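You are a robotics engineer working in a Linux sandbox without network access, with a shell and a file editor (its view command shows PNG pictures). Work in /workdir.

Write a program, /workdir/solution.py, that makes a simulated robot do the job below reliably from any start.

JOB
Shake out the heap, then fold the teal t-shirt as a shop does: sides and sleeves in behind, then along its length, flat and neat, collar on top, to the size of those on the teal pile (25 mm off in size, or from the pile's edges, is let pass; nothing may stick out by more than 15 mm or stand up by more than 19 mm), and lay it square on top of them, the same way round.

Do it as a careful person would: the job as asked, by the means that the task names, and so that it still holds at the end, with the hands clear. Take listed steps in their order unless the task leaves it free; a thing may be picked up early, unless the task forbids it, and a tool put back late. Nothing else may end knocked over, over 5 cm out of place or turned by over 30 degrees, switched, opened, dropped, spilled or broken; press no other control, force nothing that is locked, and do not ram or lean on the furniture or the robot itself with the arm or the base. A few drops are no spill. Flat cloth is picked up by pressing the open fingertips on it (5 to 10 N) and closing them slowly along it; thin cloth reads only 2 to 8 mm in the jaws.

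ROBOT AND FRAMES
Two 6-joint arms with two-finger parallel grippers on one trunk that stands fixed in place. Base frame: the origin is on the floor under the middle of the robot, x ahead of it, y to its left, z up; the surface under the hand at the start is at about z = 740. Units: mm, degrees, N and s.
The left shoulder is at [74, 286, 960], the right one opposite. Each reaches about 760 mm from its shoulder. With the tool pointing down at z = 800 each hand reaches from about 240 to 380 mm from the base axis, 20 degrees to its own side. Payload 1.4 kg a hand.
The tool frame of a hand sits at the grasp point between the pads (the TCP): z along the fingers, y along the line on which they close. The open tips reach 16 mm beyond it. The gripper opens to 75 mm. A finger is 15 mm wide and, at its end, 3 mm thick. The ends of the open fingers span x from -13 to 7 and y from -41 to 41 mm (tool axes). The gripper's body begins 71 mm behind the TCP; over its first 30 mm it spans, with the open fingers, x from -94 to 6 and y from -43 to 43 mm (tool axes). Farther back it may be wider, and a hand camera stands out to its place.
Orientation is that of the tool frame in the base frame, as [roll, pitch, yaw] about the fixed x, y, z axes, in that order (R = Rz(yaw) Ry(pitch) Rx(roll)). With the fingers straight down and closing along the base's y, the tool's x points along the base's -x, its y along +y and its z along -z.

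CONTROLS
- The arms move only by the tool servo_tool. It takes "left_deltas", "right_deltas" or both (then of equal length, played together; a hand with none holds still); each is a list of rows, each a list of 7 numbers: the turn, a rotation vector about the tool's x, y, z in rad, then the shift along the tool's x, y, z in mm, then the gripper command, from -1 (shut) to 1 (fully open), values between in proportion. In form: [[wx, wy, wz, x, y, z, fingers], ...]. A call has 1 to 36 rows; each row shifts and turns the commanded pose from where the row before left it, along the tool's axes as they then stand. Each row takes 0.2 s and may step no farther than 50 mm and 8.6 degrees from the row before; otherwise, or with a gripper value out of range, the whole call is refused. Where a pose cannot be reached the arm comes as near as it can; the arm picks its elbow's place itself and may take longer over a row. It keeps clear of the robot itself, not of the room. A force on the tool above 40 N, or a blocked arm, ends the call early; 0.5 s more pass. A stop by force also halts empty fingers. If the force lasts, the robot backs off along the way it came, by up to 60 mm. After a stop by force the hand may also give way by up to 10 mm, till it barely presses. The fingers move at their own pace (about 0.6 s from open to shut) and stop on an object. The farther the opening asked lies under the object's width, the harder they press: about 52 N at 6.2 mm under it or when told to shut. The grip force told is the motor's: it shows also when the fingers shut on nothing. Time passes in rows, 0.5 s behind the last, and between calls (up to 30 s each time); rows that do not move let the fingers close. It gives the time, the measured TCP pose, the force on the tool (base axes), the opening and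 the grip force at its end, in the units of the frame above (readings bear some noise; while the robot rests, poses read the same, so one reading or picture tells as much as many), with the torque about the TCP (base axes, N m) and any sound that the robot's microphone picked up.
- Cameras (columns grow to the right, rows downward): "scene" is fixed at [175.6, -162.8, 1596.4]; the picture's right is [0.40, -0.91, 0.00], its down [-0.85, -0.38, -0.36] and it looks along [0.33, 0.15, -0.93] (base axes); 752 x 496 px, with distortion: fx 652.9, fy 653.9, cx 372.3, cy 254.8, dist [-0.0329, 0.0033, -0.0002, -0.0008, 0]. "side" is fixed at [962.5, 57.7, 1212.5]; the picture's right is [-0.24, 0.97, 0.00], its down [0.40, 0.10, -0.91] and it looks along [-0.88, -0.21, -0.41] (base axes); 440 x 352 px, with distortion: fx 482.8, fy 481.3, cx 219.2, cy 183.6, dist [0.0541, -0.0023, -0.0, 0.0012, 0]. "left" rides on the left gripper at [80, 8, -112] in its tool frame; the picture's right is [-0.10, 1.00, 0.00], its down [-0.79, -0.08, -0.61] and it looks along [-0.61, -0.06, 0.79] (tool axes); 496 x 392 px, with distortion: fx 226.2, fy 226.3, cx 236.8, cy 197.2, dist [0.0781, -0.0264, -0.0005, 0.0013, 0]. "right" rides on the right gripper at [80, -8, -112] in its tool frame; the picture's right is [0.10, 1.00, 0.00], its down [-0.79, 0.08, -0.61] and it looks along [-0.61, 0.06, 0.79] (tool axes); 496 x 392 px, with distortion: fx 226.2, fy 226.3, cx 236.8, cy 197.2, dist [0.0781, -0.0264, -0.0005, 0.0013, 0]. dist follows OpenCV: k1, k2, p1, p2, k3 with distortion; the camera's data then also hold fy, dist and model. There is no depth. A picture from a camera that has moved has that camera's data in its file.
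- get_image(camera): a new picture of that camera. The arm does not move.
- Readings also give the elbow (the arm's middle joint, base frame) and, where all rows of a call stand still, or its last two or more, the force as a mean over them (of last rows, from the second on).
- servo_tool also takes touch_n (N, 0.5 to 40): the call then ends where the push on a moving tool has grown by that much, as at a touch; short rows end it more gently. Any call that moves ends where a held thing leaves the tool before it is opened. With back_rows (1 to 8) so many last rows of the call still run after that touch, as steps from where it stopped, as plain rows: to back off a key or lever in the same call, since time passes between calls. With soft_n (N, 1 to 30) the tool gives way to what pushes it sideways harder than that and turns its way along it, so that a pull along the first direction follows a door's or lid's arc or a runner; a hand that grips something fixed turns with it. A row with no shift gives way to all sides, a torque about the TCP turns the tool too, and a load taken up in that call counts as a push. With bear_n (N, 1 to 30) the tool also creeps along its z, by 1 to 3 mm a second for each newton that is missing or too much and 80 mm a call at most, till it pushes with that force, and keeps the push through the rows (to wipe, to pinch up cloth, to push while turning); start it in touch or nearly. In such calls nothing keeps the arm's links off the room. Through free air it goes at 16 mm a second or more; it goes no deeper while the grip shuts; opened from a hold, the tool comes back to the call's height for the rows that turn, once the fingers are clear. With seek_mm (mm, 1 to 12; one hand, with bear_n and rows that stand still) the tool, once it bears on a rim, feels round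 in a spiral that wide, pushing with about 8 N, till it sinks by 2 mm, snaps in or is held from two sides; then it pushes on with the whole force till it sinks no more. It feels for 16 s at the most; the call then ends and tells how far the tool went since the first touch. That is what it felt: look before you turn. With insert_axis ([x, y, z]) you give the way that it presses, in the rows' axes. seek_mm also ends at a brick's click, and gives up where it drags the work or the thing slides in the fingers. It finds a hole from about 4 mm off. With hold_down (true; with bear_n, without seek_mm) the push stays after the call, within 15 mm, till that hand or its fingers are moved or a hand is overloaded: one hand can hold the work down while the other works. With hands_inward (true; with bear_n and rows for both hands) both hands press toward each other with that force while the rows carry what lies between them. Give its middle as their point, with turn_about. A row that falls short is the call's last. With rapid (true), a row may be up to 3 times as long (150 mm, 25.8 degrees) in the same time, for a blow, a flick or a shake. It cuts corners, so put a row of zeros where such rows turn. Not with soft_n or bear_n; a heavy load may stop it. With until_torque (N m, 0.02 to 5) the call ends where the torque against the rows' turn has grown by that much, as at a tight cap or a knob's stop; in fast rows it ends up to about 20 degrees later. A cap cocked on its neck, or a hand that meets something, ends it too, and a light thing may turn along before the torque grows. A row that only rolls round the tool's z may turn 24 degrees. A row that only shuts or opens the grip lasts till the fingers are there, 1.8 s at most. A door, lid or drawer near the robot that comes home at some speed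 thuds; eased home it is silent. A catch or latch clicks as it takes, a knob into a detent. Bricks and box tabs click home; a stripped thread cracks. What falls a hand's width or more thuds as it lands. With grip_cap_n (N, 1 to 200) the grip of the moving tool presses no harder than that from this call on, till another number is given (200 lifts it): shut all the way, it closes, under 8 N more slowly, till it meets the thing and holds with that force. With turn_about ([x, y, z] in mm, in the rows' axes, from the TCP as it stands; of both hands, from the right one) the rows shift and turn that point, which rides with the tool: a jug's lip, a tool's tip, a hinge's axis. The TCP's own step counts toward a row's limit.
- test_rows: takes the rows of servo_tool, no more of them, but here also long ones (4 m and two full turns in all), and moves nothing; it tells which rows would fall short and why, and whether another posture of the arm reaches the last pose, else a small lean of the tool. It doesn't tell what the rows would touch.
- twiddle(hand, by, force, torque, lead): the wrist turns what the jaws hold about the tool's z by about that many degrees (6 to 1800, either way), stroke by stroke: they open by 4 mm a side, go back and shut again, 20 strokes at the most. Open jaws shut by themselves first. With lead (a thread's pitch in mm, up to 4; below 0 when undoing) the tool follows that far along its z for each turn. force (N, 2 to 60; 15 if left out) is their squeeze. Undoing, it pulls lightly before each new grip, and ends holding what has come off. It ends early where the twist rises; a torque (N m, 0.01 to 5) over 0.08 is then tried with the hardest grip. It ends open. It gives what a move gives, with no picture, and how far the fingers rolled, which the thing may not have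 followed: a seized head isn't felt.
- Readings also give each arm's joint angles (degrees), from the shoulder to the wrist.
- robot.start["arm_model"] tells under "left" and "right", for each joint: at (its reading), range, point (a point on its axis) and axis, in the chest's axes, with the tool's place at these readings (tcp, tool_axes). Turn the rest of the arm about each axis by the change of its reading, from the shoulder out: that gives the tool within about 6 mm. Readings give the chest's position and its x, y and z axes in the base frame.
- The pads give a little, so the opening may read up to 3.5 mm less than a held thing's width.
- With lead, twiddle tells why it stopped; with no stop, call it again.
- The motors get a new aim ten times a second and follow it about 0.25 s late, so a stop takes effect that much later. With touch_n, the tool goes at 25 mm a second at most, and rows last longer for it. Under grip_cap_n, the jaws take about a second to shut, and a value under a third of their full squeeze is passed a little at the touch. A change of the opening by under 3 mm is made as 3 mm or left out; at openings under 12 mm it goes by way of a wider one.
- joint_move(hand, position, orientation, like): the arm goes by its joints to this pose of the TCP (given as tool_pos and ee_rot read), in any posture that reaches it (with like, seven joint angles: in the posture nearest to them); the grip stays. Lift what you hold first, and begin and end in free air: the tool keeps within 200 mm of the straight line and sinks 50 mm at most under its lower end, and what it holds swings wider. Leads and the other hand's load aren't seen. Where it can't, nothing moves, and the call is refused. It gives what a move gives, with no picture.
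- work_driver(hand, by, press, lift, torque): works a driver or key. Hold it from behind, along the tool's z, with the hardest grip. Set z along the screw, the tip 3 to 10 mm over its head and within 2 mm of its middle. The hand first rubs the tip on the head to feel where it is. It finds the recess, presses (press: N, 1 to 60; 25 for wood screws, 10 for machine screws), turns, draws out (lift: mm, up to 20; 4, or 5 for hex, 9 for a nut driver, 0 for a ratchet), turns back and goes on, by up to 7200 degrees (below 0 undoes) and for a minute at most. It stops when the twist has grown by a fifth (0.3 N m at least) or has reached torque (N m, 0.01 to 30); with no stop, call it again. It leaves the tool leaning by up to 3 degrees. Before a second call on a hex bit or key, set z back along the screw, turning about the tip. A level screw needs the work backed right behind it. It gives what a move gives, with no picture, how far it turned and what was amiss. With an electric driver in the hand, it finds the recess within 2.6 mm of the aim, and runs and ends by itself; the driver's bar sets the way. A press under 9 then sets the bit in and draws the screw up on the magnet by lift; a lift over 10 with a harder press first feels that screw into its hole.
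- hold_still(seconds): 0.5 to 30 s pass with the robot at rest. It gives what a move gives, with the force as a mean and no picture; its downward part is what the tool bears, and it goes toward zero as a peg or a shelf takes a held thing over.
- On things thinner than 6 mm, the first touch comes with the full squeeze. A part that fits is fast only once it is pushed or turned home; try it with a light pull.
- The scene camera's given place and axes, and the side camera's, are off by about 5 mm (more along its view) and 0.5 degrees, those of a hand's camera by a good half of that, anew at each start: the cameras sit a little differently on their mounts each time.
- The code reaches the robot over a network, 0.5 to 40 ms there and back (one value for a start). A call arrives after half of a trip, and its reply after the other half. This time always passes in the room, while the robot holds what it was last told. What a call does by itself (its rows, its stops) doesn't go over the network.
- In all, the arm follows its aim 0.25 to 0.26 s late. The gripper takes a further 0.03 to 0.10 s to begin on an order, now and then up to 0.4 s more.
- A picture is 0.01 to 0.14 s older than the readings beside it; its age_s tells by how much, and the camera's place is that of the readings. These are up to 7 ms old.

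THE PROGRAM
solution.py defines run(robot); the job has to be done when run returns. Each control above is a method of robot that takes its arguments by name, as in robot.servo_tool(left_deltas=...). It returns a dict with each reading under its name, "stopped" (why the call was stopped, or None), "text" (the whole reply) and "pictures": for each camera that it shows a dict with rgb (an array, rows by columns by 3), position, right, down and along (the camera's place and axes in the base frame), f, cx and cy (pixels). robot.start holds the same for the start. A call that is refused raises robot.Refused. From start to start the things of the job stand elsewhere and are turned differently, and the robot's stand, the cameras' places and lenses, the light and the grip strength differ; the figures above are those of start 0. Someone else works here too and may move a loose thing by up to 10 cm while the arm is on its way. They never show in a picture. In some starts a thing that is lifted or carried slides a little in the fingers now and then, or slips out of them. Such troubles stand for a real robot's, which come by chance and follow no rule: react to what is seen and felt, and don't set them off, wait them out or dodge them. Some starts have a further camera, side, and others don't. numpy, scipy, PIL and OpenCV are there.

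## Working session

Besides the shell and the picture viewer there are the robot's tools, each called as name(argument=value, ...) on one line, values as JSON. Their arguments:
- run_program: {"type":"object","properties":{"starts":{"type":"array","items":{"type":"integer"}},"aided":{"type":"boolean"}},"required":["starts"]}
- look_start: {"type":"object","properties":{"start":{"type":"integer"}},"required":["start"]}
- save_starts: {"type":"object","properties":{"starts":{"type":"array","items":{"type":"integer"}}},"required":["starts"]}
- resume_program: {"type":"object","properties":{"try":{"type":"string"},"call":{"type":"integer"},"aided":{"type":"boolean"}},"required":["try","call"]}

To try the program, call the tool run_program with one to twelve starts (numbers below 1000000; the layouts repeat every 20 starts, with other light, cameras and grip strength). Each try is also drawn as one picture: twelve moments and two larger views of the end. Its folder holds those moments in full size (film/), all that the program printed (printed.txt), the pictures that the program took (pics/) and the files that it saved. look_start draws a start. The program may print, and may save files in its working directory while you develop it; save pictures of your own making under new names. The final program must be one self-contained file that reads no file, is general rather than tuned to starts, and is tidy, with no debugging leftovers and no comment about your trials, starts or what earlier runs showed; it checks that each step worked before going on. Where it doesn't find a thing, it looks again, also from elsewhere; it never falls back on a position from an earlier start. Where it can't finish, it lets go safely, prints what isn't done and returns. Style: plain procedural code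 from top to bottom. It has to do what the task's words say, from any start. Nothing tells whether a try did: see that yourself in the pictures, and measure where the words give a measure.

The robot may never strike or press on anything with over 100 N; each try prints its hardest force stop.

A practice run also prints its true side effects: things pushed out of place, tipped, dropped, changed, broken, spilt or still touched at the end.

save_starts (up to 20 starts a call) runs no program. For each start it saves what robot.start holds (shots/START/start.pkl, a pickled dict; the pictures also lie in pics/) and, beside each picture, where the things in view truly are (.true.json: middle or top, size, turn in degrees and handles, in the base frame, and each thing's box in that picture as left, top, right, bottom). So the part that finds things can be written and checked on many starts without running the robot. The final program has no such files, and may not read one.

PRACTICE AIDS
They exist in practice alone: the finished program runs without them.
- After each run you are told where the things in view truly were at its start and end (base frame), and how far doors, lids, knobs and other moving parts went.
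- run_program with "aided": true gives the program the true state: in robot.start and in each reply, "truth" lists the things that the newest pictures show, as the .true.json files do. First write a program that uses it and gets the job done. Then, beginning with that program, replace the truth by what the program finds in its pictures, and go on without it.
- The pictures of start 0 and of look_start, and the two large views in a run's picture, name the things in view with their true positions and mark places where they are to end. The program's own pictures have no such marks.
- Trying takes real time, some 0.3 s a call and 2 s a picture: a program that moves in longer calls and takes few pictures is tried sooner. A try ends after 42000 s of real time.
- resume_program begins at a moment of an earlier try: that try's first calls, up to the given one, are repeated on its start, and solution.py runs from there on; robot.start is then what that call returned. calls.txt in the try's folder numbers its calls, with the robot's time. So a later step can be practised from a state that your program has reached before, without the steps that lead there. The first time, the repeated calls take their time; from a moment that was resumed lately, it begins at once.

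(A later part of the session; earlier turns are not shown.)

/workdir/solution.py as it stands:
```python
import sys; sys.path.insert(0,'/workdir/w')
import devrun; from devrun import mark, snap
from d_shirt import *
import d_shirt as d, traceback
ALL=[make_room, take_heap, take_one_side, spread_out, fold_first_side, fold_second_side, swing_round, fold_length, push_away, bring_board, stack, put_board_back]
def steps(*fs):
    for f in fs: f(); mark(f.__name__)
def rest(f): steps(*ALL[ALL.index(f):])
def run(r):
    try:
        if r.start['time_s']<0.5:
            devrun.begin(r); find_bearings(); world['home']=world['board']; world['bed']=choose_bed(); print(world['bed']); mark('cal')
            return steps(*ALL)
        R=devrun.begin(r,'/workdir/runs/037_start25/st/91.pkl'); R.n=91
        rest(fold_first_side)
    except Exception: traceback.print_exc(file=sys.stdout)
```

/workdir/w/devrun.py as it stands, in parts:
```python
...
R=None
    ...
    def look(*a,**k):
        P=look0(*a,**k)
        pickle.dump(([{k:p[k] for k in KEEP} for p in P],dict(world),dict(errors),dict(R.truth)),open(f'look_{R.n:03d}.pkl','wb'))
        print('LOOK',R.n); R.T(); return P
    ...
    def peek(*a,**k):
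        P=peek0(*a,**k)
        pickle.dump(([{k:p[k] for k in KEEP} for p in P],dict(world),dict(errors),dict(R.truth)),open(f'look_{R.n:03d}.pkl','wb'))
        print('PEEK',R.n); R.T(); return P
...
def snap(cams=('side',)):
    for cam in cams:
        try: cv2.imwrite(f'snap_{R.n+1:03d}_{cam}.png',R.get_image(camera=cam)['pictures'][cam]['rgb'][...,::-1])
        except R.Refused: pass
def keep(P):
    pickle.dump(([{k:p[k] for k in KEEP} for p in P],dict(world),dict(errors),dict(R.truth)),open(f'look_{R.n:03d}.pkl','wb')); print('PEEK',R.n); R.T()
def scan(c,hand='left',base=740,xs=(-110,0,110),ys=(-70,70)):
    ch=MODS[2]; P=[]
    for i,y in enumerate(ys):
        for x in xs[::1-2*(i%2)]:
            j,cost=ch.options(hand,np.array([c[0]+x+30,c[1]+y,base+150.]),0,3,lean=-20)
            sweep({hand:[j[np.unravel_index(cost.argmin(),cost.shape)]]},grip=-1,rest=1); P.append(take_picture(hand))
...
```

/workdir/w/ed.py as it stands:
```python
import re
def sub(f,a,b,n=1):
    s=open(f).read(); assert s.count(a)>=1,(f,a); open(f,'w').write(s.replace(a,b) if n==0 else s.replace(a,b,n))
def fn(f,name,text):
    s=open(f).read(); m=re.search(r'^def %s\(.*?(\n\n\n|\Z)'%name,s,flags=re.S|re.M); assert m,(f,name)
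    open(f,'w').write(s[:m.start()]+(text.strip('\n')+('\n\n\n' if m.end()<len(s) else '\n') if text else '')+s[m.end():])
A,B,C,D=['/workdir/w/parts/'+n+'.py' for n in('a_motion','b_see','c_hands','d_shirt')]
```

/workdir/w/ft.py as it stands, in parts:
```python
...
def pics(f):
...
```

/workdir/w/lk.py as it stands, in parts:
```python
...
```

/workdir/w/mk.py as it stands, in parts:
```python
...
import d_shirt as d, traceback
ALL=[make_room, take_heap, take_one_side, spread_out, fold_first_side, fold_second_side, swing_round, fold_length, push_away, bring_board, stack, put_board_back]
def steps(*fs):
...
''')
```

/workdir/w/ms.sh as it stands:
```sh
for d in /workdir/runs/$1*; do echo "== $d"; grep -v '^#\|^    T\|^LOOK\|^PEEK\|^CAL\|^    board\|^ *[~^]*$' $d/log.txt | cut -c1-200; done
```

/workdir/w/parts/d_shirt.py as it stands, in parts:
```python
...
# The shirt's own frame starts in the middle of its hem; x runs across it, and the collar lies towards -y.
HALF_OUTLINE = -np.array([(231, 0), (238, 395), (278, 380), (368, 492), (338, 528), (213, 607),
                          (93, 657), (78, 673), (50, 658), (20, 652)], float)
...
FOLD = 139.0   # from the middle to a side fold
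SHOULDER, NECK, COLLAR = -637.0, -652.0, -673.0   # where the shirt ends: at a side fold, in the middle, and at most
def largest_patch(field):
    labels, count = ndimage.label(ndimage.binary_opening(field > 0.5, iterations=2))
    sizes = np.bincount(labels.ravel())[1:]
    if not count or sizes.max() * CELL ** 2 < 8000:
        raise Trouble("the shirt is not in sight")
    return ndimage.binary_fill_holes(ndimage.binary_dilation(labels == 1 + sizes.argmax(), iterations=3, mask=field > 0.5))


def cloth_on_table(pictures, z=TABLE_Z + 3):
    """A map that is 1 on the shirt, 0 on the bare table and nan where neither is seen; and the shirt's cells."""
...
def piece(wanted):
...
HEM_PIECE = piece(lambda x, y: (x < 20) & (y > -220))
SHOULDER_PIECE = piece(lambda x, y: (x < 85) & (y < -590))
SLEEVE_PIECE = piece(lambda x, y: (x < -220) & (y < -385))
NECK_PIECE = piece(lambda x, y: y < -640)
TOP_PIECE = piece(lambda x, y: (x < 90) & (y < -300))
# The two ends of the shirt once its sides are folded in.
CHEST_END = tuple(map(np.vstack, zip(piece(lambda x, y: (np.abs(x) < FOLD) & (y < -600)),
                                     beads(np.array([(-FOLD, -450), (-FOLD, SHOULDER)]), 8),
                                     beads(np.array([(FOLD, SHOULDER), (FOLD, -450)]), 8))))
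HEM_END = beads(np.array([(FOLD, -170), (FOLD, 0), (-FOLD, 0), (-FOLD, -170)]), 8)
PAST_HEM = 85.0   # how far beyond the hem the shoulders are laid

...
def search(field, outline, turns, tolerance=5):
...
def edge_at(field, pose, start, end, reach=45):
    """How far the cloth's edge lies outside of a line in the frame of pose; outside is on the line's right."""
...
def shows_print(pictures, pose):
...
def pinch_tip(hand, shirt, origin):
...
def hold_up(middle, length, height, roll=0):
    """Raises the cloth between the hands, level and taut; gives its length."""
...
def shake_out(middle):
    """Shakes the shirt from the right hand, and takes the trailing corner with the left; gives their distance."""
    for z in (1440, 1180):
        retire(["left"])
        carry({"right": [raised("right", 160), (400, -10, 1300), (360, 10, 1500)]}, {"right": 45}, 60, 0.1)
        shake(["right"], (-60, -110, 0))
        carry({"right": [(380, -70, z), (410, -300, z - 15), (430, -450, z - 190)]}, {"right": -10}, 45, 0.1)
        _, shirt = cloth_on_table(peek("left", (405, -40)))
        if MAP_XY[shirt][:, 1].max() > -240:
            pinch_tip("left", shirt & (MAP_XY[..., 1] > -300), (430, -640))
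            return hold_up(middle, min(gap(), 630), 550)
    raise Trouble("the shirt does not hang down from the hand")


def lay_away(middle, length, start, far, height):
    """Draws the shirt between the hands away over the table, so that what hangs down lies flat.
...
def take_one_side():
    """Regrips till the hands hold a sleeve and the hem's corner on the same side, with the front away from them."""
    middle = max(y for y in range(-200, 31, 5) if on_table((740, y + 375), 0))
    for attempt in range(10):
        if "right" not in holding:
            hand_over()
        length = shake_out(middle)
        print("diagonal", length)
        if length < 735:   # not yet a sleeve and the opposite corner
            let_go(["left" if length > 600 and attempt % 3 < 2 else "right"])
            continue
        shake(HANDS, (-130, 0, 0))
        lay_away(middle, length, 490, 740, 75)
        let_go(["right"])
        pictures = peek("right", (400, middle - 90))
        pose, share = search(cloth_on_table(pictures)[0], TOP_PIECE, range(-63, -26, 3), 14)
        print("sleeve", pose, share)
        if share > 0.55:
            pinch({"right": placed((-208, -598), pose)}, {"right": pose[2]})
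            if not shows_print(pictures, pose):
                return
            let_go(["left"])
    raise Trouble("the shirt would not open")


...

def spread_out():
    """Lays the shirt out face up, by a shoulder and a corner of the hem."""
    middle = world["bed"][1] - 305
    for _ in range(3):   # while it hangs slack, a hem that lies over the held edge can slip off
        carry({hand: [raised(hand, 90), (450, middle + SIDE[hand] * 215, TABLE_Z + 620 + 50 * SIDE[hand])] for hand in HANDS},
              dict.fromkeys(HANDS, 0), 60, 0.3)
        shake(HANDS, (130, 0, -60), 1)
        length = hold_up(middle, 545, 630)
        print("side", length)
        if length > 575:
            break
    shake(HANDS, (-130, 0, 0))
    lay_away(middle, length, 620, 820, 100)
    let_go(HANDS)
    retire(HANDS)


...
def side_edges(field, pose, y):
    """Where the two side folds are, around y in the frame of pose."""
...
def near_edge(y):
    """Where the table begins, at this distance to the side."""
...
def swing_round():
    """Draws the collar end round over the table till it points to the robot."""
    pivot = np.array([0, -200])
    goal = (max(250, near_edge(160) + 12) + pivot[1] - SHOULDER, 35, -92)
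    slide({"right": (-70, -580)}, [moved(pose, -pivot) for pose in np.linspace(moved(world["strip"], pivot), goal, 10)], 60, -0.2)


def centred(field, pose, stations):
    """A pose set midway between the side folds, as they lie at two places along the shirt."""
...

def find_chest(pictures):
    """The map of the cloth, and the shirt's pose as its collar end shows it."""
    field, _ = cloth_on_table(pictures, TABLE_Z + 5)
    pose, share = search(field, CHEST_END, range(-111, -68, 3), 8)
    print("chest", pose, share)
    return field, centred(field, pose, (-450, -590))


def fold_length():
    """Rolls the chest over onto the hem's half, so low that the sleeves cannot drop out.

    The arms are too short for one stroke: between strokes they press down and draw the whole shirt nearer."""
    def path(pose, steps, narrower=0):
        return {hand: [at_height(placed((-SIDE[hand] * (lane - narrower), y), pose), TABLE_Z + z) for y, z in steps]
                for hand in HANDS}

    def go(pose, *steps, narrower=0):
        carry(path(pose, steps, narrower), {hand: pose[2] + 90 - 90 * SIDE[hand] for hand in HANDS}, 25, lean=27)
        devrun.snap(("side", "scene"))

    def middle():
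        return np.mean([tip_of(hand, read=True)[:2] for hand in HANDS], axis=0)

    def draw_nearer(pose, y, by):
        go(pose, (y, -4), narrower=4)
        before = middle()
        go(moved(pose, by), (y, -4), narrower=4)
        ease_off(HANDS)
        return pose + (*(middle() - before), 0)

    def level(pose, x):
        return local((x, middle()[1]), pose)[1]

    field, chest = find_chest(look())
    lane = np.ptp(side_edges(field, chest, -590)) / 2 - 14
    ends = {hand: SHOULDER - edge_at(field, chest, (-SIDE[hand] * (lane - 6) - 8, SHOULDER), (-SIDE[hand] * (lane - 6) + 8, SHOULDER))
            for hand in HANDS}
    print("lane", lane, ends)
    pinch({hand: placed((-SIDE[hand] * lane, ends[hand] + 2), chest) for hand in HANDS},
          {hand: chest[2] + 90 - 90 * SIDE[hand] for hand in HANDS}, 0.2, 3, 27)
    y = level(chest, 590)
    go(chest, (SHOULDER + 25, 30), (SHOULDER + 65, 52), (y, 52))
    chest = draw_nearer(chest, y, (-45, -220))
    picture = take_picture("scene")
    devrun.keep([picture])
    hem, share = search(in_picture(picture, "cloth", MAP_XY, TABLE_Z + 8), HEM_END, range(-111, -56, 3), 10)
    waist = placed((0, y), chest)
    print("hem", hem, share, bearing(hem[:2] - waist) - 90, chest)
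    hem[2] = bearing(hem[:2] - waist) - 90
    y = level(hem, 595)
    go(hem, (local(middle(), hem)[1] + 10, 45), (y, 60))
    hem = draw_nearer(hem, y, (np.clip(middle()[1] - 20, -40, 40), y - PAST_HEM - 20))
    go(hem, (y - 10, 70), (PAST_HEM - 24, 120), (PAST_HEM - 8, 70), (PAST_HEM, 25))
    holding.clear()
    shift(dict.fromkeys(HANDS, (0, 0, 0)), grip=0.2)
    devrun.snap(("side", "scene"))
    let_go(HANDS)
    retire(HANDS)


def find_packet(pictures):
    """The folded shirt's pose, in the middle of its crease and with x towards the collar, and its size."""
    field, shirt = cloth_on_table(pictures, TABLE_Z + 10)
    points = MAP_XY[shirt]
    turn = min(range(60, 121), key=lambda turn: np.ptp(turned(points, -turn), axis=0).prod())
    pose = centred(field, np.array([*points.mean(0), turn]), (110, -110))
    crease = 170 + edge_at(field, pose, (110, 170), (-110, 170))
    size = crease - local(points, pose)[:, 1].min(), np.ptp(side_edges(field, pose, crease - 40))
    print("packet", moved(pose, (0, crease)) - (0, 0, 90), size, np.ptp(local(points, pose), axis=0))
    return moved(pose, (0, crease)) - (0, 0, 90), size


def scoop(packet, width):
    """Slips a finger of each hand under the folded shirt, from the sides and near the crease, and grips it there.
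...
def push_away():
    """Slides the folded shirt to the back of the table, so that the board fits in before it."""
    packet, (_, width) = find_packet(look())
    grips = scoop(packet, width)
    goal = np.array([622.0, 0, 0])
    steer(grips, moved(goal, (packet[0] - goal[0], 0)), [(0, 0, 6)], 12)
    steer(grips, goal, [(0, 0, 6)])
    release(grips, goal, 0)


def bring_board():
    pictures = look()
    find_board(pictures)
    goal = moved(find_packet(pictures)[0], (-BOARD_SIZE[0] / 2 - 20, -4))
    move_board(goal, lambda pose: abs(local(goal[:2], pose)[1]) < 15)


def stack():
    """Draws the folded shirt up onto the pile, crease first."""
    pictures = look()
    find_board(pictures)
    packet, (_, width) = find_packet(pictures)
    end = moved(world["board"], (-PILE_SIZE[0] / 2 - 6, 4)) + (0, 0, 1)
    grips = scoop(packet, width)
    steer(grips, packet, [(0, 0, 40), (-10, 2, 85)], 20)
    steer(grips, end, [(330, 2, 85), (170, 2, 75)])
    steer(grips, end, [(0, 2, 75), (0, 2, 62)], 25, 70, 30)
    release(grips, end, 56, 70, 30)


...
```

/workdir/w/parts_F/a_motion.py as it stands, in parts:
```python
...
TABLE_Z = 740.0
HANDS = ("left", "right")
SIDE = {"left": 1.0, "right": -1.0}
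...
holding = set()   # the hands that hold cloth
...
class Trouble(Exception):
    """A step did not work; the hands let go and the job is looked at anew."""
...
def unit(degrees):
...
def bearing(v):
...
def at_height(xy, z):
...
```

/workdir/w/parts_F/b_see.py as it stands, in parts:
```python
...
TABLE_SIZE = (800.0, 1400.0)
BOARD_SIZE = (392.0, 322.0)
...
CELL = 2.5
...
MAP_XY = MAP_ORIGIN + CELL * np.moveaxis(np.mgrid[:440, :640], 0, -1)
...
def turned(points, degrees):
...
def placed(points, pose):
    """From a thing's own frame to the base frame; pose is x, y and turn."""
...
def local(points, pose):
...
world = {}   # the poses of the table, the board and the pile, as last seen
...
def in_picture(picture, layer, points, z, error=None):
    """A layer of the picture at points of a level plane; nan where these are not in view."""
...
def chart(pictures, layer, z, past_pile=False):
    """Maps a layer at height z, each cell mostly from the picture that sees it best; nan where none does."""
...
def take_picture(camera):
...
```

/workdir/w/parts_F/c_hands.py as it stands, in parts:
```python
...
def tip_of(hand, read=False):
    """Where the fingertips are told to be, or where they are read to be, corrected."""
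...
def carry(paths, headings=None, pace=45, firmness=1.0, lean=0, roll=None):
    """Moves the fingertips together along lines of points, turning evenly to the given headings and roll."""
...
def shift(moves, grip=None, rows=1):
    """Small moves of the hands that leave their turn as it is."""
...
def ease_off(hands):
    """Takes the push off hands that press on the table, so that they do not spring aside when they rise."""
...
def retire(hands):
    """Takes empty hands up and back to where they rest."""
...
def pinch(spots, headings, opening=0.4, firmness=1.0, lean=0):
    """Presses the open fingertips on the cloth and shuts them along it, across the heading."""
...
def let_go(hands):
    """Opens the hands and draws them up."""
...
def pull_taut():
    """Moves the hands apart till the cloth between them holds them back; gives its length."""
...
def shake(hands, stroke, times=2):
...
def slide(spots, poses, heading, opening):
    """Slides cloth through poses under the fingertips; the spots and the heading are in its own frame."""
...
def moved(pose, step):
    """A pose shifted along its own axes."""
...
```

```bash
cd /workdir && python3 - <<'E'
import sys,re; sys.path.insert(0,'w')
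from ed import *
sub(D,'(278, 380), (368, 492), (338, 528)','(283, 377), (357, 482), (323, 532)')
sub(D,'''SLEEVE_PIECE = piece(lambda x, y: (x < -220) & (y < -385))
NECK_PIECE = piece(lambda x, y: y < -640)
''','')
sub(D,'PAST_HEM = 85.0','PAST_HEM = 68.0')
sub(D,'''        _, shirt = cloth_on_table(peek("left", (405, -40)))
        if MAP_XY[shirt][:, 1].max() > -240:
            pinch_tip("left", shirt & (MAP_XY[..., 1] > -300), (430, -640))
            return hold_up(middle, min(gap(), 630), 550)
''','''        trail = np.where(MAP_XY[..., 1] > -280, chart(peek("left", (405, -40)), "cloth", TABLE_Z + 3), 0)
        if (trail > 0.5).sum() * CELL ** 2 > 3000:
            pinch_tip("left", largest_patch(trail), (430, -640))
            return hold_up(middle, min(gap(), 630), 550)
''')
sub(D,'sizes.max() * CELL ** 2 < 8000','sizes.max() * CELL ** 2 < 1500')
sub(D,'Regrips till the hands hold a sleeve and the hem\'s corner on the same side, with the front away from them.','Regrips till the hands hold a shoulder and the hem\'s corner on the same side.')
sub(D,'''        pictures = peek("right", (400, middle - 90))
        pose, share = search(cloth_on_table(pictures)[0], TOP_PIECE''','''        pose, share = search(cloth_on_table(peek("right", (400, middle - 90)))[0], TOP_PIECE''')
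sub(D,'''            pinch({"right": placed((-208, -598), pose)}, {"right": pose[2]})
            if not shows_print(pictures, pose):
                return
            let_go(["left"])
''','''            pinch({"right": placed((-208, -598), pose)}, {"right": pose[2]})
            return
''')
fn(D,'spread_out','''
def spread_out():
    """Lays the shirt out by a shoulder and a corner of the hem; the hands roll to take the twist out of it."""
    middle = world["bed"][1] - 305
    length = hold_up(middle, 530, 630, 85)
    print("side", length)
    shake(HANDS, (-130, 0, 0))
    length = pull_taut()
    print("side", length)
    lay_away(middle, length, 620, 820, 100)
    let_go(HANDS)
    retire(HANDS)
''')
fn(D,'inspect','''
def outermost(shirt, pose, way, low, high):
    """The shirt's last point in one direction, within a box; all in the frame of pose."""
    points = local(MAP_XY[shirt], pose)
    points = points[((points > low) & (points < high)).all(1)]
    if not len(points):
        raise Trouble("the shirt does not lie spread out")
    return points[points @ way > (points @ way).max() - 4].mean(0)


def turn_over(spots, turn):
    """Lifts the shirt by the near fold line, so that this side drops behind it, and lays it down the other way up."""
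    pinch(spots, {hand: turn - 90 * SIDE[hand] for hand in HANDS}, 0.1, 2, 25)
    middle = world["bed"][1] + SHOULDER / 2
    lay_away(middle, hold_up(middle, gap(), 560, -65), 545, 795, 45)
    let_go(HANDS)
    retire(HANDS)
''')
fn(D,'fold_first_side','')
fn(D,'fold_second_side','''
def fold_second_side(field, hem, top, cuff):
    """Turns the near side and its sleeve over like a page, about a line that is parallel to the first fold."""
    far = [placed((FOLD + edge_at(field, frame, (FOLD, y - 60), (FOLD, y + 60), 60), y), frame)
           for frame, y in ((hem, -100), (top, -500))]
    strip = moved(np.array([*far[0], bearing(far[0] - far[1]) - 90]), (-FOLD - 9, 100))   # the fold's height hides 9 mm
    print("strip", strip, local(far[0], hem), local(far[1], top))
    pinch({"left": placed((-232, -16), hem), "right": placed(cuff + (6, -21), top)}, {"left": hem[2] - 90, "right": top[2] + 100}, 0.1)
    world["strip"] = moved(strip, (min(0, 660 - placed((0, -500), strip)[0]), 0))
    arcs = {}
    for hand in HANDS:
        radius, y = local(tip_of(hand, read=True)[:2], strip) + (FOLD, 4 * SIDE[hand])
        arcs[hand] = [at_height(placed((radius * unit(angle)[0] - FOLD, y), world["strip"]),
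                                TABLE_Z + 8 + angle / 15 - 0.88 * radius * unit(angle)[1]) for angle in range(0, 181, 30)]
    carry({hand: arc[:1] for hand, arc in arcs.items()}, pace=20)
    carry({hand: arc[1:] for hand, arc in arcs.items()}, {"left": strip[2] - 90, "right": strip[2] + 55}, 35)
    holding.clear()
    shift(dict.fromkeys(HANDS, (0, 0, 0)), grip=0.2)
    carry({"left": [tip_of("left") + (45, 0, 0)], "right": [tip_of("right") + (25, 0, 12)]}, pace=20, firmness=0.3)
    let_go(HANDS)
    retire(HANDS)
    look()


def fold_sides():
    """Turning the shirt over from its back onto its face folds one side in; it is turned till that has come out flat."""
    ready = False
    for _ in range(8):
        pictures = look()
        field, shirt = cloth_on_table(pictures)
        (hem, hem_share), (top, top_share) = (search(field, outline, range(-21, 22, 3)) for outline in (HEM_PIECE, SHOULDER_PIECE))
        print("inspect", hem, hem_share, top, top_share)
        if max(hem_share, top_share) < 0.7:
            raise Trouble("the shirt does not lie spread out")
        flat = hem_share > 0.85 and top_share > 0.7 and np.linalg.norm(placed((0, SHOULDER), top) - placed((0, SHOULDER), hem)) < 45
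        if flat:
            spots = placed((-FOLD - 8, -14), hem), placed((-FOLD - 12, SHOULDER + 20), top)
        else:
            top = top if top_share > 0.7 else hem
            spots = [placed(outermost(shirt, top, (0, way), (-170, -900), (-125, 200)) - (0, 16 * way), top) for way in (1, -1)]
        face_up = shows_print(pictures, top)
        cuff = outermost(shirt, top, (-1, 0), (-450, -560), (0, -420))
        print("flat", flat, "cuff", cuff)
        if ready and flat and not face_up and cuff[0] < -338:
            return fold_second_side(field, hem, top, cuff)
        turn_over(dict(zip(HANDS, spots)), top[2])
        ready = flat and face_up
    raise Trouble("the shirt would not lie flat")
''')
sub(D,'slide({"right": (-70, -580)}','slide({"right": (-105, -585)}')
fn(D,'find_chest','''
def find_end(field, outline, turns, stations):
    """The shirt's pose as one end of it shows it, once its sides are folded in."""
    pose, share = search(field, outline, turns, 8)
    print("end", pose, share)
    if share < 0.55:
        raise Trouble("the sides are not folded in neatly")
    return centred(field, pose, stations)
''')
fn(D,'fold_length','''
def fold_length():
    """Rolls the chest over onto the hem's half, so low that the sleeves cannot drop out.

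    The arms are too short for one stroke: between strokes they press down and draw the whole shirt nearer."""
    def go(pose, *steps, wider=0):
        carry({hand: [at_height(placed((-SIDE[hand] * (lane + wider), y), pose), TABLE_Z + z) for y, z in steps] for hand in HANDS},
              {hand: pose[2] + 90 - 90 * SIDE[hand] for hand in HANDS}, 25, lean=27)
        devrun.snap(("side", "scene"))

    def middle():
        return np.mean([tip_of(hand, read=True)[:2] for hand in HANDS], axis=0)

    def stroke(pose):
        y = (pose[0] + lane * abs(unit(pose[2])[0]) - 605) / unit(pose[2])[1]
        go(pose, (local(middle(), pose)[1] + 10, 48), (y, 56))
        return y

    def draw_nearer(pose, y, x):
        go(pose, (y, -4))
        held = local(middle(), pose)
        go(np.array([x, 10, -90]), (y, -4))
        ease_off(HANDS)
        return moved(np.array([*middle(), -90]), -held)

    field, _ = cloth_on_table(look(), TABLE_Z + 5)
    chest = find_end(field, CHEST_END, range(-111, -68, 3), (-450, -590))
    hem = find_end(field, HEM_END, range(-99, -35, 3), (-50, -230))
    lane = np.ptp(side_edges(field, chest, -590)) / 2 - 14
    ends = {hand: SHOULDER - edge_at(field, chest, (-SIDE[hand] * (lane - 6) - 8, SHOULDER), (-SIDE[hand] * (lane - 6) + 8, SHOULDER))
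            for hand in HANDS}
    print("lane", lane, ends, chest, hem, np.ptp(side_edges(field, hem, -50)))
    pinch({hand: placed((-SIDE[hand] * lane, ends[hand] + 2), chest) for hand in HANDS},
          {hand: chest[2] + 90 - 90 * SIDE[hand] for hand in HANDS}, 0.2, 3, 27)
    go(chest, (SHOULDER + 25, 30), (SHOULDER + 65, 52), (SHOULDER + 170, 52))
    y = stroke(hem)
    draw_nearer(hem, y, 360 - y)
    picture = take_picture("scene")
    devrun.keep([picture])
    hem, share = search(in_picture(picture, "cloth", MAP_XY, TABLE_Z + 8), HEM_END, range(-111, -56, 3), 10)
    print("hem", hem, share, bearing(hem[:2] - middle()) - 90)
    hem[2] = bearing(hem[:2] - middle()) - 90
    y = stroke(hem)
    hem = draw_nearer(hem, y, 580 - PAST_HEM)
    go(hem, (y - 10, 70), (PAST_HEM - 24, 120), (PAST_HEM - 8, 70), (PAST_HEM, 25))
    let_go(HANDS)
    retire(HANDS)
''')
fn(D,'find_packet','''
def find_packet(pictures):
    """The folded shirt's pose, in the middle of its crease and with x towards the collar; its size; the crease's skew."""
    field, shirt = cloth_on_table(pictures, TABLE_Z + 10)
    points = MAP_XY[shirt]
    turn = min(range(50, 131), key=lambda turn: np.ptp(turned(points, -turn), axis=0).prod())
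    pose = centred(field, np.array([*points.mean(0), turn]), (110, -110))
    left, right = (170 + edge_at(field, pose, (x + 35, 170), (x - 35, 170)) for x in (75, -75))
    crease = (left + right) / 2
    size = crease - local(points, pose)[:, 1].min(), np.ptp(side_edges(field, pose, crease - 40))
    print("packet", moved(pose, (0, crease)) - (0, 0, 90), size, np.ptp(local(points, pose), axis=0), bearing((150, left - right)))
    return moved(pose, (0, crease)) - (0, 0, 90), size, bearing((150, left - right))
''')
sub(D,'packet, (_, width) = find_packet(look())','packet, (_, width), world["skew"] = find_packet(look())')
sub(D,'''    packet, (_, width) = find_packet(pictures)
''','''    packet, (_, width), skew = find_packet(pictures)
    packet[2] += skew - world["skew"]   # any bend that the push has left comes out when it is drawn
''')
sub(D,'goal = np.array([622.0, 0, 0])','goal = np.array([min(625, near_edge(0) + TABLE_SIZE[0] - 360), 0, 0])')
sub(D,'goal = moved(find_packet(pictures)[0], (-BOARD_SIZE[0] / 2 - 20, -4))','goal = moved(find_packet(pictures)[0] * (1, 1, 0), (-BOARD_SIZE[0] / 2 - 20, -4))')
s=open('w/devrun.py').read()
s+='''def judge():
    t,p=R.truth.get('teal t-shirt'),R.truth.get('pile')
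    pose=np.array([*p['centre'][:2],p['yaw']+90]); f=lambda q:np.r_[local(q[:2],pose),q[2]-787].round().astype(int).tolist()
    print('JUDGE corners',[f(q) for q in t['corners']],'neck',f(t['neck']),'middle',f(t['centre']),'top',t['top_z']-787,'own',[f(q) for q in t['own_corners']],'pile in board',local(pose[:2],world['board']),pose[2]-world['board'][2])
'''
open('w/devrun.py','w').write(s)
sub('w/mk.py','''ALL=[make_room, take_heap, take_one_side, spread_out, fold_first_side, fold_second_side, swing_round, fold_length, push_away, bring_board, stack, put_board_back]''','''def scan1(): devrun.scan((430,10))
def scan2(): devrun.scan(world['board'][:2]+(30,0),base=787); snap(('scene',)); devrun.judge()
ALL=[make_room, take_heap, take_one_side, spread_out, fold_sides, swing_round, fold_length, scan1, push_away, bring_board, stack, scan2, put_board_back]''')
E
python3 w/mk.py 037_start25 91 'rest(fold_sides)'
cat > /tmp/t.py <<'E'
d.devrun.keep=lambda *a:0; d.devrun.snap=lambda *a:0
seq=[pics("065_start32/look_137"),pics("064_start25/look_098"),pics("064_start25/look_119"),None,pics("064_start25/look_150"),pics("058_start25/look_185"),pics("064_start25/look_265")]
d.look=lambda *a:seq.pop(0)
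d.take_picture=lambda c:pics("057_start25/look_159")[0]
holding.update(HANDS); spread_out()
fold_sides(); swing_round(); fold_length(); push_away(); stack()
devrun.take_picture=lambda *a:0; devrun.keep=lambda *a:0; devrun.scan((430,10)); devrun.scan(world['board'][:2]+(30,0),base=787); print(r.t)
E
python3 w/ft.py 064_start25/st/135 "$(cat /tmp/t.py)"
```

```text
side 638.8372784551741
side 638.8372784551743
lay 820 100 638.8372784551743
lay 280 620 638.8372784551743
inspect [729.3 205.2   0.4] 0.5254237288135594 [641.3 269.8  23.6] 0.6Traceback (most recent call last):
  File "/workdir/w/ft.py", line 13, in <module>
    if __name__=='__main__': setup(sys.argv[1]); exec(sys.argv[2])
                                                 ~~~~^^^^^^^^^^^^^
  File "<string>", line 6, in <module>
  File "/workdir/w/parts/d_shirt.py", line 285, in fold_sides
    raise Trouble("the shirt does not lie spread out")
a_motion.Trouble: the shirt does not lie spread out
```

```bash
cd /workdir && sed -i 's#065_start32/look_137#063_start25/look_117#' /tmp/t.py && python3 w/ft.py 064_start25/st/135 "$(cat /tmp/t.py)" 2>&1 | tail -40
```

```text
side 638.8372784551741
side 638.8372784551743
lay 820 100 638.8372784551743
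lay 280 620 638.8372784551743
inspect [699.4 267.7   2.9] 0.6610169491525424 [677.8 256.9   0.8] 0.9333333333333333
print 0.0
flat False cuff [-340.  -480.8]
lay 795 45 642.028213256662
lay 280 545 642.028213256662
inspect [684.2 244.5  -1. ] 1.0 [662.4 242.5   3.4] 1.0
print 0.2711598746081505
flat True cuff [-343.7 -494.9]
lay 795 45 642.0282462392627
lay 280 545 642.0282462392627
inspect [685.1 259.3   1.1] 1.0 [694.9 242.3   0.7] 1.0
print 0.0
flat True cuff [-346.7 -478.3]
strip [706.2 262.9  -0.1] [ 167. -100.] [ 152. -500.]
end [897.   27.5 -88.3] 0.8823529411764706
end [791.9 199.1 -55.7] 0.8571428571428571
lane 130.0 {'left': -647.0, 'right': -649.5} [896.5  39.9 -87.1] [792.8 197.7 -57. ] 280.0
hem [701.6 116.1 -85. ] 0.7532467532467533 -72.74493506646164
packet [287.8  61.7   7.9] (354.30107747706444, 277.0) [288.6 356.6] 0.3819662047290255
grips {'left': array([ 34. , 108.5, 724. ]), 'right': array([  34. , -108.5,  724. ])}
packet [605.9  -1.3  12. ] (351.5050199488493, 278.5) [306.5 373.5] -12.407418527400745
grips {'left': array([ 34. , 109.2, 724. ]), 'right': array([  34. , -109.2,  724. ])}
173.70000000000002
```

```bash
cd /workdir && python3 - <<'E'
import sys,re; sys.path.insert(0,'w')
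from ed import *
sub(D,'cuff + (6, -21)','cuff + (10, -20)'); sub(D,'cuff[0] < -338','cuff[0] < -330')
E
```

```text
(no output)
```

run_program(starts=[40,53], aided=true)

```text
start 40: the program ran to its end; ended at 210 s after 144 calls; force stops 0; side effects: shirt board was pushed out of place; picture: runs/066_start40/film.png
truly, at the start (base frame, mm): teal t-shirt middle [497.0, -159.0, 784.0], its own corners (two of the hem, then the upper outer ends) [[482.0, -252.0, 744.0], [482.0, -144.0, 742.0], [599.0, -268.0, 752.0], [422.0, -211.0, 741.0]], the middle of its top edge [556.0, -61.0, 745.0], 12% lying open; folded teal t-shirt middle [355.0, -511.0, 777.0], turned -103.0 degrees; folded teal t-shirt middle [360.0, -518.0, 758.0], turned -105.0 degrees; shirt board middle [362.0, -517.0, 744.0], turned -104.0 degrees
truly, at the end (base frame, mm): teal t-shirt middle [660.0, -142.0, 749.0], its own corners (two of the hem, then the upper outer ends) [[805.0, 241.0, 741.0], [532.0, 132.0, 742.0], [538.0, -397.0, 741.0], [574.0, -193.0, 754.0]], the middle of its top edge [771.0, -456.0, 748.0], 62% lying open; smoked cupboard door middle [98.0, 506.0, 1228.0], turned to 0.0 degrees (shut 0.0, open 110.0)
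truly, parts that move: smoked cupboard door turns from 0 (shut) to 110 (open) degrees: 0 at the start, 0 to 0 on the way, 0 at the end

start 53: the program ran to its end; ended at 238 s after 160 calls; force stops 0; side effects: shirt board was pushed out of place; picture: runs/066_start53/film.png
truly, at the start (base frame, mm): teal t-shirt middle [526.0, 46.0, 784.0], its own corners (two of the hem, then the upper outer ends) [[502.0, 137.0, 744.0], [546.0, 39.0, 742.0], [388.0, 103.0, 752.0], [573.0, 125.0, 741.0]], the middle of its top edge [514.0, -67.0, 745.0], 12% lying open; folded teal t-shirt middle [569.0, -344.0, 777.0], turned -72.0 degrees; folded teal t-shirt middle [576.0, -347.0, 758.0], turned -75.0 degrees; shirt board middle [578.0, -345.0, 744.0], turned -73.0 degrees
truly, at the end (base frame, mm): teal t-shirt middle [733.0, -46.0, 749.0], its own corners (two of the hem, then the upper outer ends) [[699.0, 245.0, 756.0], [811.0, 321.0, 742.0], [521.0, -88.0, 741.0], [661.0, -236.0, 752.0]], the middle of its top edge [742.0, -360.0, 745.0], 48% lying open
truly, parts that move: smoked cupboard door turns from 0 (shut) to 110 (open) degrees: 0 at the start, 0 to 0 on the way, 0 at the end
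```

```bash
cd /workdir; sh w/ms.sh 066 | cut -c1-200 | grep -v "^lay\|File\|^    "; python3 w/lk.py -s1 -b150,1050,-600,500 4 '66_40:>40' '66_53:>45'
```

```text
== /workdir/runs/066_start40
[445. 235.   0.]
MARK cal 22 06:02:35
room [ 329.9 -642.9    0. ] 571.660046209015
board [ 361.  -516.7  -13.8] goal [ 329.9 -642.9    0. ]
MARK make_room 34 06:03:23
MARK take_heap 46 06:04:34
diagonal 763.9305602258557
sleeve [975.3 138.6 -43.4] 0.9801980198019802
MARK take_one_side 80 06:13:03
side 570.6280012015842
side 583.099361047284
MARK spread_out 92 06:16:07
inspect [754.6 221.1  -4. ] 0.7288135593220338 [762.7 210.3  -4. ] 0.8666666666666667
print 0.1974921630094044
flat False cuff [-368.6 -510.5]
inspect [605.8 214.9  21.1] 0.7288135593220338 [769.1 215.5  -2.6] 0.6
print 0.05956112852664577
flat False cuff [-340.  -421.7]
inspect [656.5 242.8  10.8] 0.5254237288135594 [731.6 218.4  10.7] 0.5333333333333333
Traceback (most recent call last):
a_motion.Trouble: the shirt does not lie spread out
== /workdir/runs/066_start53
[445. 290.   0.]
MARK cal 22 06:02:30
room [ 533.4 -586.8    0. ] 651.6158911072749
board [ 574.6 -344.8   16.7] goal [ 533.4 -586.8    0. ]
board [ 520.6 -572.9    8.8] goal [ 533.4 -586.8    0. ]
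MARK make_room 46 06:03:41
MARK take_heap 58 06:04:37
diagonal 780.3017602458232
sleeve [929.7 281.6 -44.1] 0.9108910891089109
MARK take_one_side 93 06:12:37
side 612.4965657466852
side 615.8283996625978
MARK spread_out 105 06:15:54
inspect [696.8 258.7   4. ] 0.8135593220338984 [710.  259.1   2. ] 0.6666666666666666
print 0.27899686520376177
flat False cuff [-366.2 -471.6]
inspect [594.8 263.8  22.7] 0.8305084745762712 [790.5 277.6  -1.4] 0.8222222222222222
print 0.0
flat False cuff [-356.5 -504.3]
inspect [684.2  49.4  29.3] 0.5932203389830508 [1001.3  246.6  -20.5] 0.6
Traceback (most recent call last):
a_motion.Trouble: the shirt does not lie spread out
```

View /workdir/w/o.png

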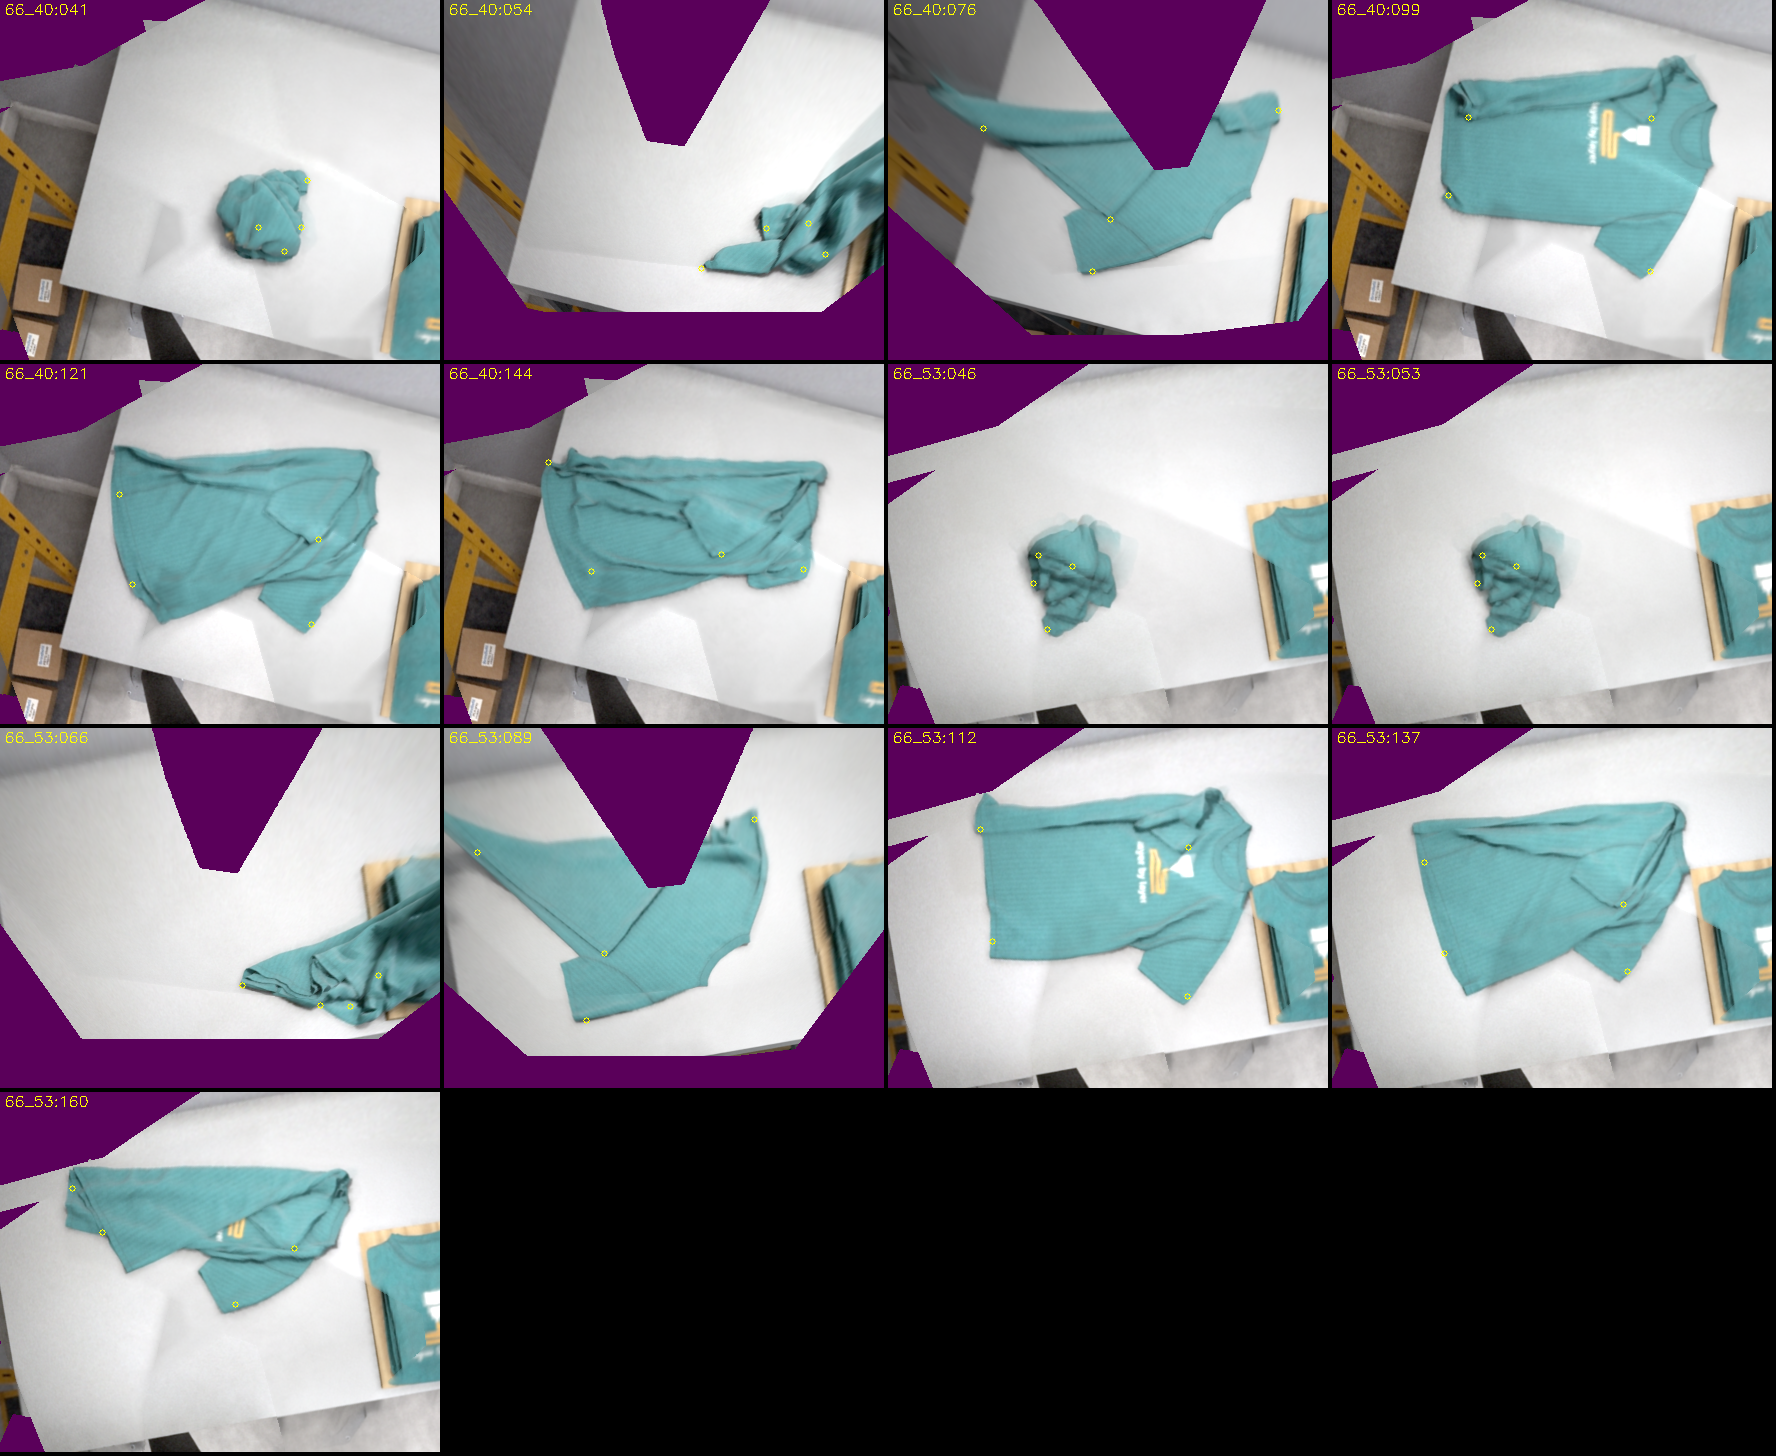

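```bash
cd /workdir && for r in 066_start40 066_start53 065_start32 064_start25 061_start25 046_start25; do echo == $r; grep -v "^ *[~^]*$\|^    T" runs/$r/log.txt | grep -A9 "^inspect" | grep "^#" | grep -v "w4[01].* 2  \|[0-9]R.*w4[01]" | awk '{print}' | cut -c1-130 | grep -v " 2  |"; done
```

```text
== 066_start40
#102 10r 143.6s 3  |l 632,215,758 e13,-4,29 F-2,0,4 w41.3 |r 591,-411,757 e8,-5,29 F-1,-0,5 w40.9
#103 61r 149.2s 1  |l 632,214,757 e13,-5,29 F-2,0,5 w2.4 |r 593,-409,756 e10,-3,28 F-4,1,6 w3.8
#104 31r 152.0s 11R  |l 440,217,1307 e-3,-4,-2 F-1,2,-5 w2.4 |r 440,-392,1293 e-1,-1,-9 F1,0,2 w3.5
#105 7r 152.9s 1  |l 445,235,1299 e2,-10,-10 F2,-2,5 w2.4 |r 437,-409,1297 e-4,5,-5 F-2,2,-6 w3.5
#106 6r 153.6s 1  |l 445,246,1302 e3,-16,-8 F0,-3,2 w2.8 |r 436,-420,1297 e-4,11,-5 F-1,4,-6 w3.5
#124 11r 179.2s 3  |l 491,151,758 e12,-5,22 F-2,1,11 w41.3 |r 712,-426,753 e15,-5,35 F0,-0,3 w41.6
#125 55r 184.8s 1  |l 492,149,758 e13,-7,22 F-1,0,7 w2.8 |r 713,-424,752 e17,-3,35 F-4,1,4 w2.4
#126 26r 187.7s 11R  |l 443,216,1308 e0,-3,-1 F-3,2,-4 w2.8 |r 441,-390,1295 e0,-1,-7 F-2,1,-4 w2.4
#127 6r 188.5s 1  |l 446,236,1302 e3,-7,-7 F2,-2,4 w2.4 |r 438,-410,1298 e-3,3,-4 F-1,2,-5 w2.4
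#128 6r 189.3s 1  |l 445,254,1303 e3,-10,-6 F2,-2,3 w2.8 |r 438,-427,1297 e-2,6,-5 F-1,2,-4 w2.4
== 066_start53
#115 9r 161.6s 3  |l 553,229,757 e7,-1,26 F1,1,9 w41.4 |r 620,-388,767 e8,-1,32 F-4,0,4 w41.1
#116 65r 167.1s 1  |l 556,226,757 e10,-4,26 F-1,0,6 w2.5 |r 620,-388,761 e8,-1,26 F2,-1,7 w0.4
#117 15r 168.3s 3  |r 611,-386,782 e-0,1,0 F-1,1,-1 w40.9
#118 16r 169.4s 3  |r 619,-389,761 e8,1,36 F-6,3,7 w40.8
#119 77r 175.0s 1  |r 624,-390,760 e13,1,35 F-3,2,7 w3.4
#140 9r 205.6s 3  |l 669,260,754 e12,-2,32 F-3,-0,6 w40.9 |r 653,-353,762 e10,-3,27 F-3,-0,4 w41.2
#141 54r 211.1s 1  |l 671,257,753 e14,-6,31 F-1,-0,4 w3.1 |r 654,-351,762 e11,-1,27 F-3,0,5 w2.4
#142 30r 214.0s 11R  |l 449,267,1305 e1,1,-2 F1,0,2 w3.0 |r 435,-327,1304 e1,0,-5 F1,-0,3 w1.1
#143 7r 214.8s 1  |l 452,288,1303 e4,-4,-4 F-0,-2,-3 w3.0 |r 431,-351,1307 e-4,1,-2 F-1,1,-2 w1.1
#144 6r 215.7s 1  |l 450,307,1302 e2,-7,-5 F1,-2,1 w3.0 |r 430,-369,1307 e-4,4,-3 F-1,0,-2 w1.1
== 065_start32
#140 17r 206.8s 3  |l 586,189,764 e9,-5,29 F2,0,9 w41.0 |r 629,-336,758 e9,-3,29 F-3,0,5 w41.1
#141 81r 212.4s 1  |l 591,188,764 e14,-6,30 F-2,0,8 w1.8 |r 633,-332,758 e13,0,28 F-0,-1,7 w3.5
#142 28r 215.3s 11R  |l 429,262,1319 e-0,-14,-2 F-1,-2,-1 w1.8 |r 439,-322,1289 e1,10,-7 F-2,2,-4 w3.4
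#143 5r 216.1s 1  |l 431,268,1315 e2,-20,-5 F-2,-3,-6 w1.8 |r 440,-326,1288 e1,17,-7 F2,4,3 w3.4
#160 8r 240.5s 3  |l 370,202,759 e6,-4,15 F-2,-1,7 w41.3 |r 376,-176,759 e6,2,15 F-1,1,6 w41.3
#161 15r 241.7s 1  |l 378,203,760 e14,-2,16 F-0,0,8 w2.3 |r 382,-174,759 e12,3,15 F-1,-1,8 w2.2
#162 46r 246.3s 19  |l 486,234,781 e-0,-2,5 F-1,-0,1 w2.3 |r 662,-109,771 e0,2,6 F1,0,-2 w2.1
#164 17r 248.0s 1  |l 488,234,780 e2,-2,5 F-0,1,-1 w45.2 |r 662,-110,769 e0,1,4 F-3,-0,0 w45.0
#168 12r 249.3s 3  |l 533,234,782 e2,-2,7 F-5,1,0 w45.2 |r 689,-110,789 e3,1,15 F1,0,1 w45.0
== 064_start25
#101 19r 133.9s 3  |l 542,231,765 e6,-4,24 F-0,-1,8 w40.9 |r 552,-386,758 e4,-0,27 F-3,0,7 w40.9
#102 71r 139.4s 1  |l 545,230,765 e10,-5,24 F-1,-0,10 w4.6 |r 558,-385,758 e9,1,27 F-2,1,6 w2.9
#103 36r 142.3s 11R  |l 424,243,1330 e-4,-4,-4 F-1,1,-6 w4.2 |r 446,-352,1294 e1,7,-6 F-0,-0,-3 w2.7
#104 9r 143.1s 1  |l 429,260,1327 e0,-8,-7 F1,-2,1 w4.2 |r 444,-369,1296 e-1,9,-5 F-2,2,-5 w2.7
#105 8r 143.9s 1  |l 430,270,1328 e1,-16,-7 F2,-3,3 w4.4 |r 444,-377,1296 e-1,18,-5 F-2,4,-5 w2.7
#122 11r 168.5s 3  |l 460,230,762 e8,-4,17 F-2,0,6 w40.9 |r 358,-226,757 e4,-0,15 F-1,1,10 w40.9
#123 14r 169.7s 1  |l 468,229,763 e16,-5,19 F-0,-0,9 w2.3 |r 368,-225,757 e14,0,15 F-1,-0,9 w1.7
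#124 52r 174.5s 20R  |l 619,229,788 e-1,-3,8 F-1,1,-0 w2.1 |r 713,-234,772 e-2,2,10 F0,-1,0 w1.7
#126 12r 175.7s 1  |l 620,229,787 e1,-3,6 F-0,1,1 w44.5 |r 716,-234,774 e1,2,11 F1,0,-0 w45.2
#130 15r 177.0s 3R  |l 659,228,792 e1,-1,9 F-5,2,1 w44.5 |r 738,-235,774 e-0,1,1 F-5,-1,1 w45.2
== 061_start25
#101 15r 133.8s 3  |l 546,232,765 e10,-5,24 F-0,-0,8 w41.0 |r 556,-387,758 e4,2,27 F-3,0,8 w40.9
#102 70r 139.3s 1  |l 545,231,765 e10,-5,24 F-2,-1,6 w3.4 |r 560,-386,758 e8,2,27 F-2,1,5 w3.8
#105 38r 142.8s 12R  |l 426,232,1314 e-4,-4,-5 F-1,0,-0 w3.2 |r 445,-342,1289 e-1,7,1 F-1,0,-2 w3.8
#106 7r 143.5s 1  |l 430,250,1310 e-0,-7,-9 F0,-2,2 w3.2 |r 448,-362,1278 e3,6,-9 F-0,1,-1 w3.8
#107 8r 144.5s 1  |l 431,264,1312 e1,-13,-8 F2,-3,4 w3.2 |r 445,-374,1284 e-0,13,-2 F2,2,1 w3.8
#108 6r 145.2s 1  |l 432,271,1311 e2,-18,-8 F1,-4,4 w3.2 |r 445,-380,1284 e0,19,-3 F-1,4,-4 w3.8
#129 9r 172.7s 3  |l 455,224,762 e10,-1,17 F-2,-0,7 w40.9 |r 347,-268,755 e8,-2,12 F-0,0,8 w40.9
#130 13r 173.9s 1  |l 462,223,763 e17,-2,19 F-1,-0,7 w2.5 |r 355,-267,755 e15,-2,12 F-1,1,6 w1.9
== 046_start25
#123 10r 169.4s 3  |l 447,230,762 e9,-2,17 F-2,-0,6 w41.6 |r 317,-263,755 e9,-4,18 F-4,1,16 w40.7
#124 12r 170.5s 1  |l 458,228,764 e20,-3,19 F-1,-0,7 w2.3 |r 332,-260,756 e25,-1,18 F-1,-0,13 w2.1
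#125 51r 175.6s 22  |l 626,229,792 e4,-2,11 F1,0,-0 w2.3 |r 721,-280,771 e0,-2,8 F-7,-0,2 w1.5
#127 13r 177.2s 1  |l 622,230,782 e1,-1,2 F-1,0,-0 w44.6 |r 720,-280,767 e-1,-2,5 F2,-0,-1 w45.2
#128 10r 178.8s 5  |l 616,222,958 e1,-3,-6 F-2,1,-1 w44.6 |r 722,-277,931 e1,2,-9 F-1,1,-2 w45.2
```

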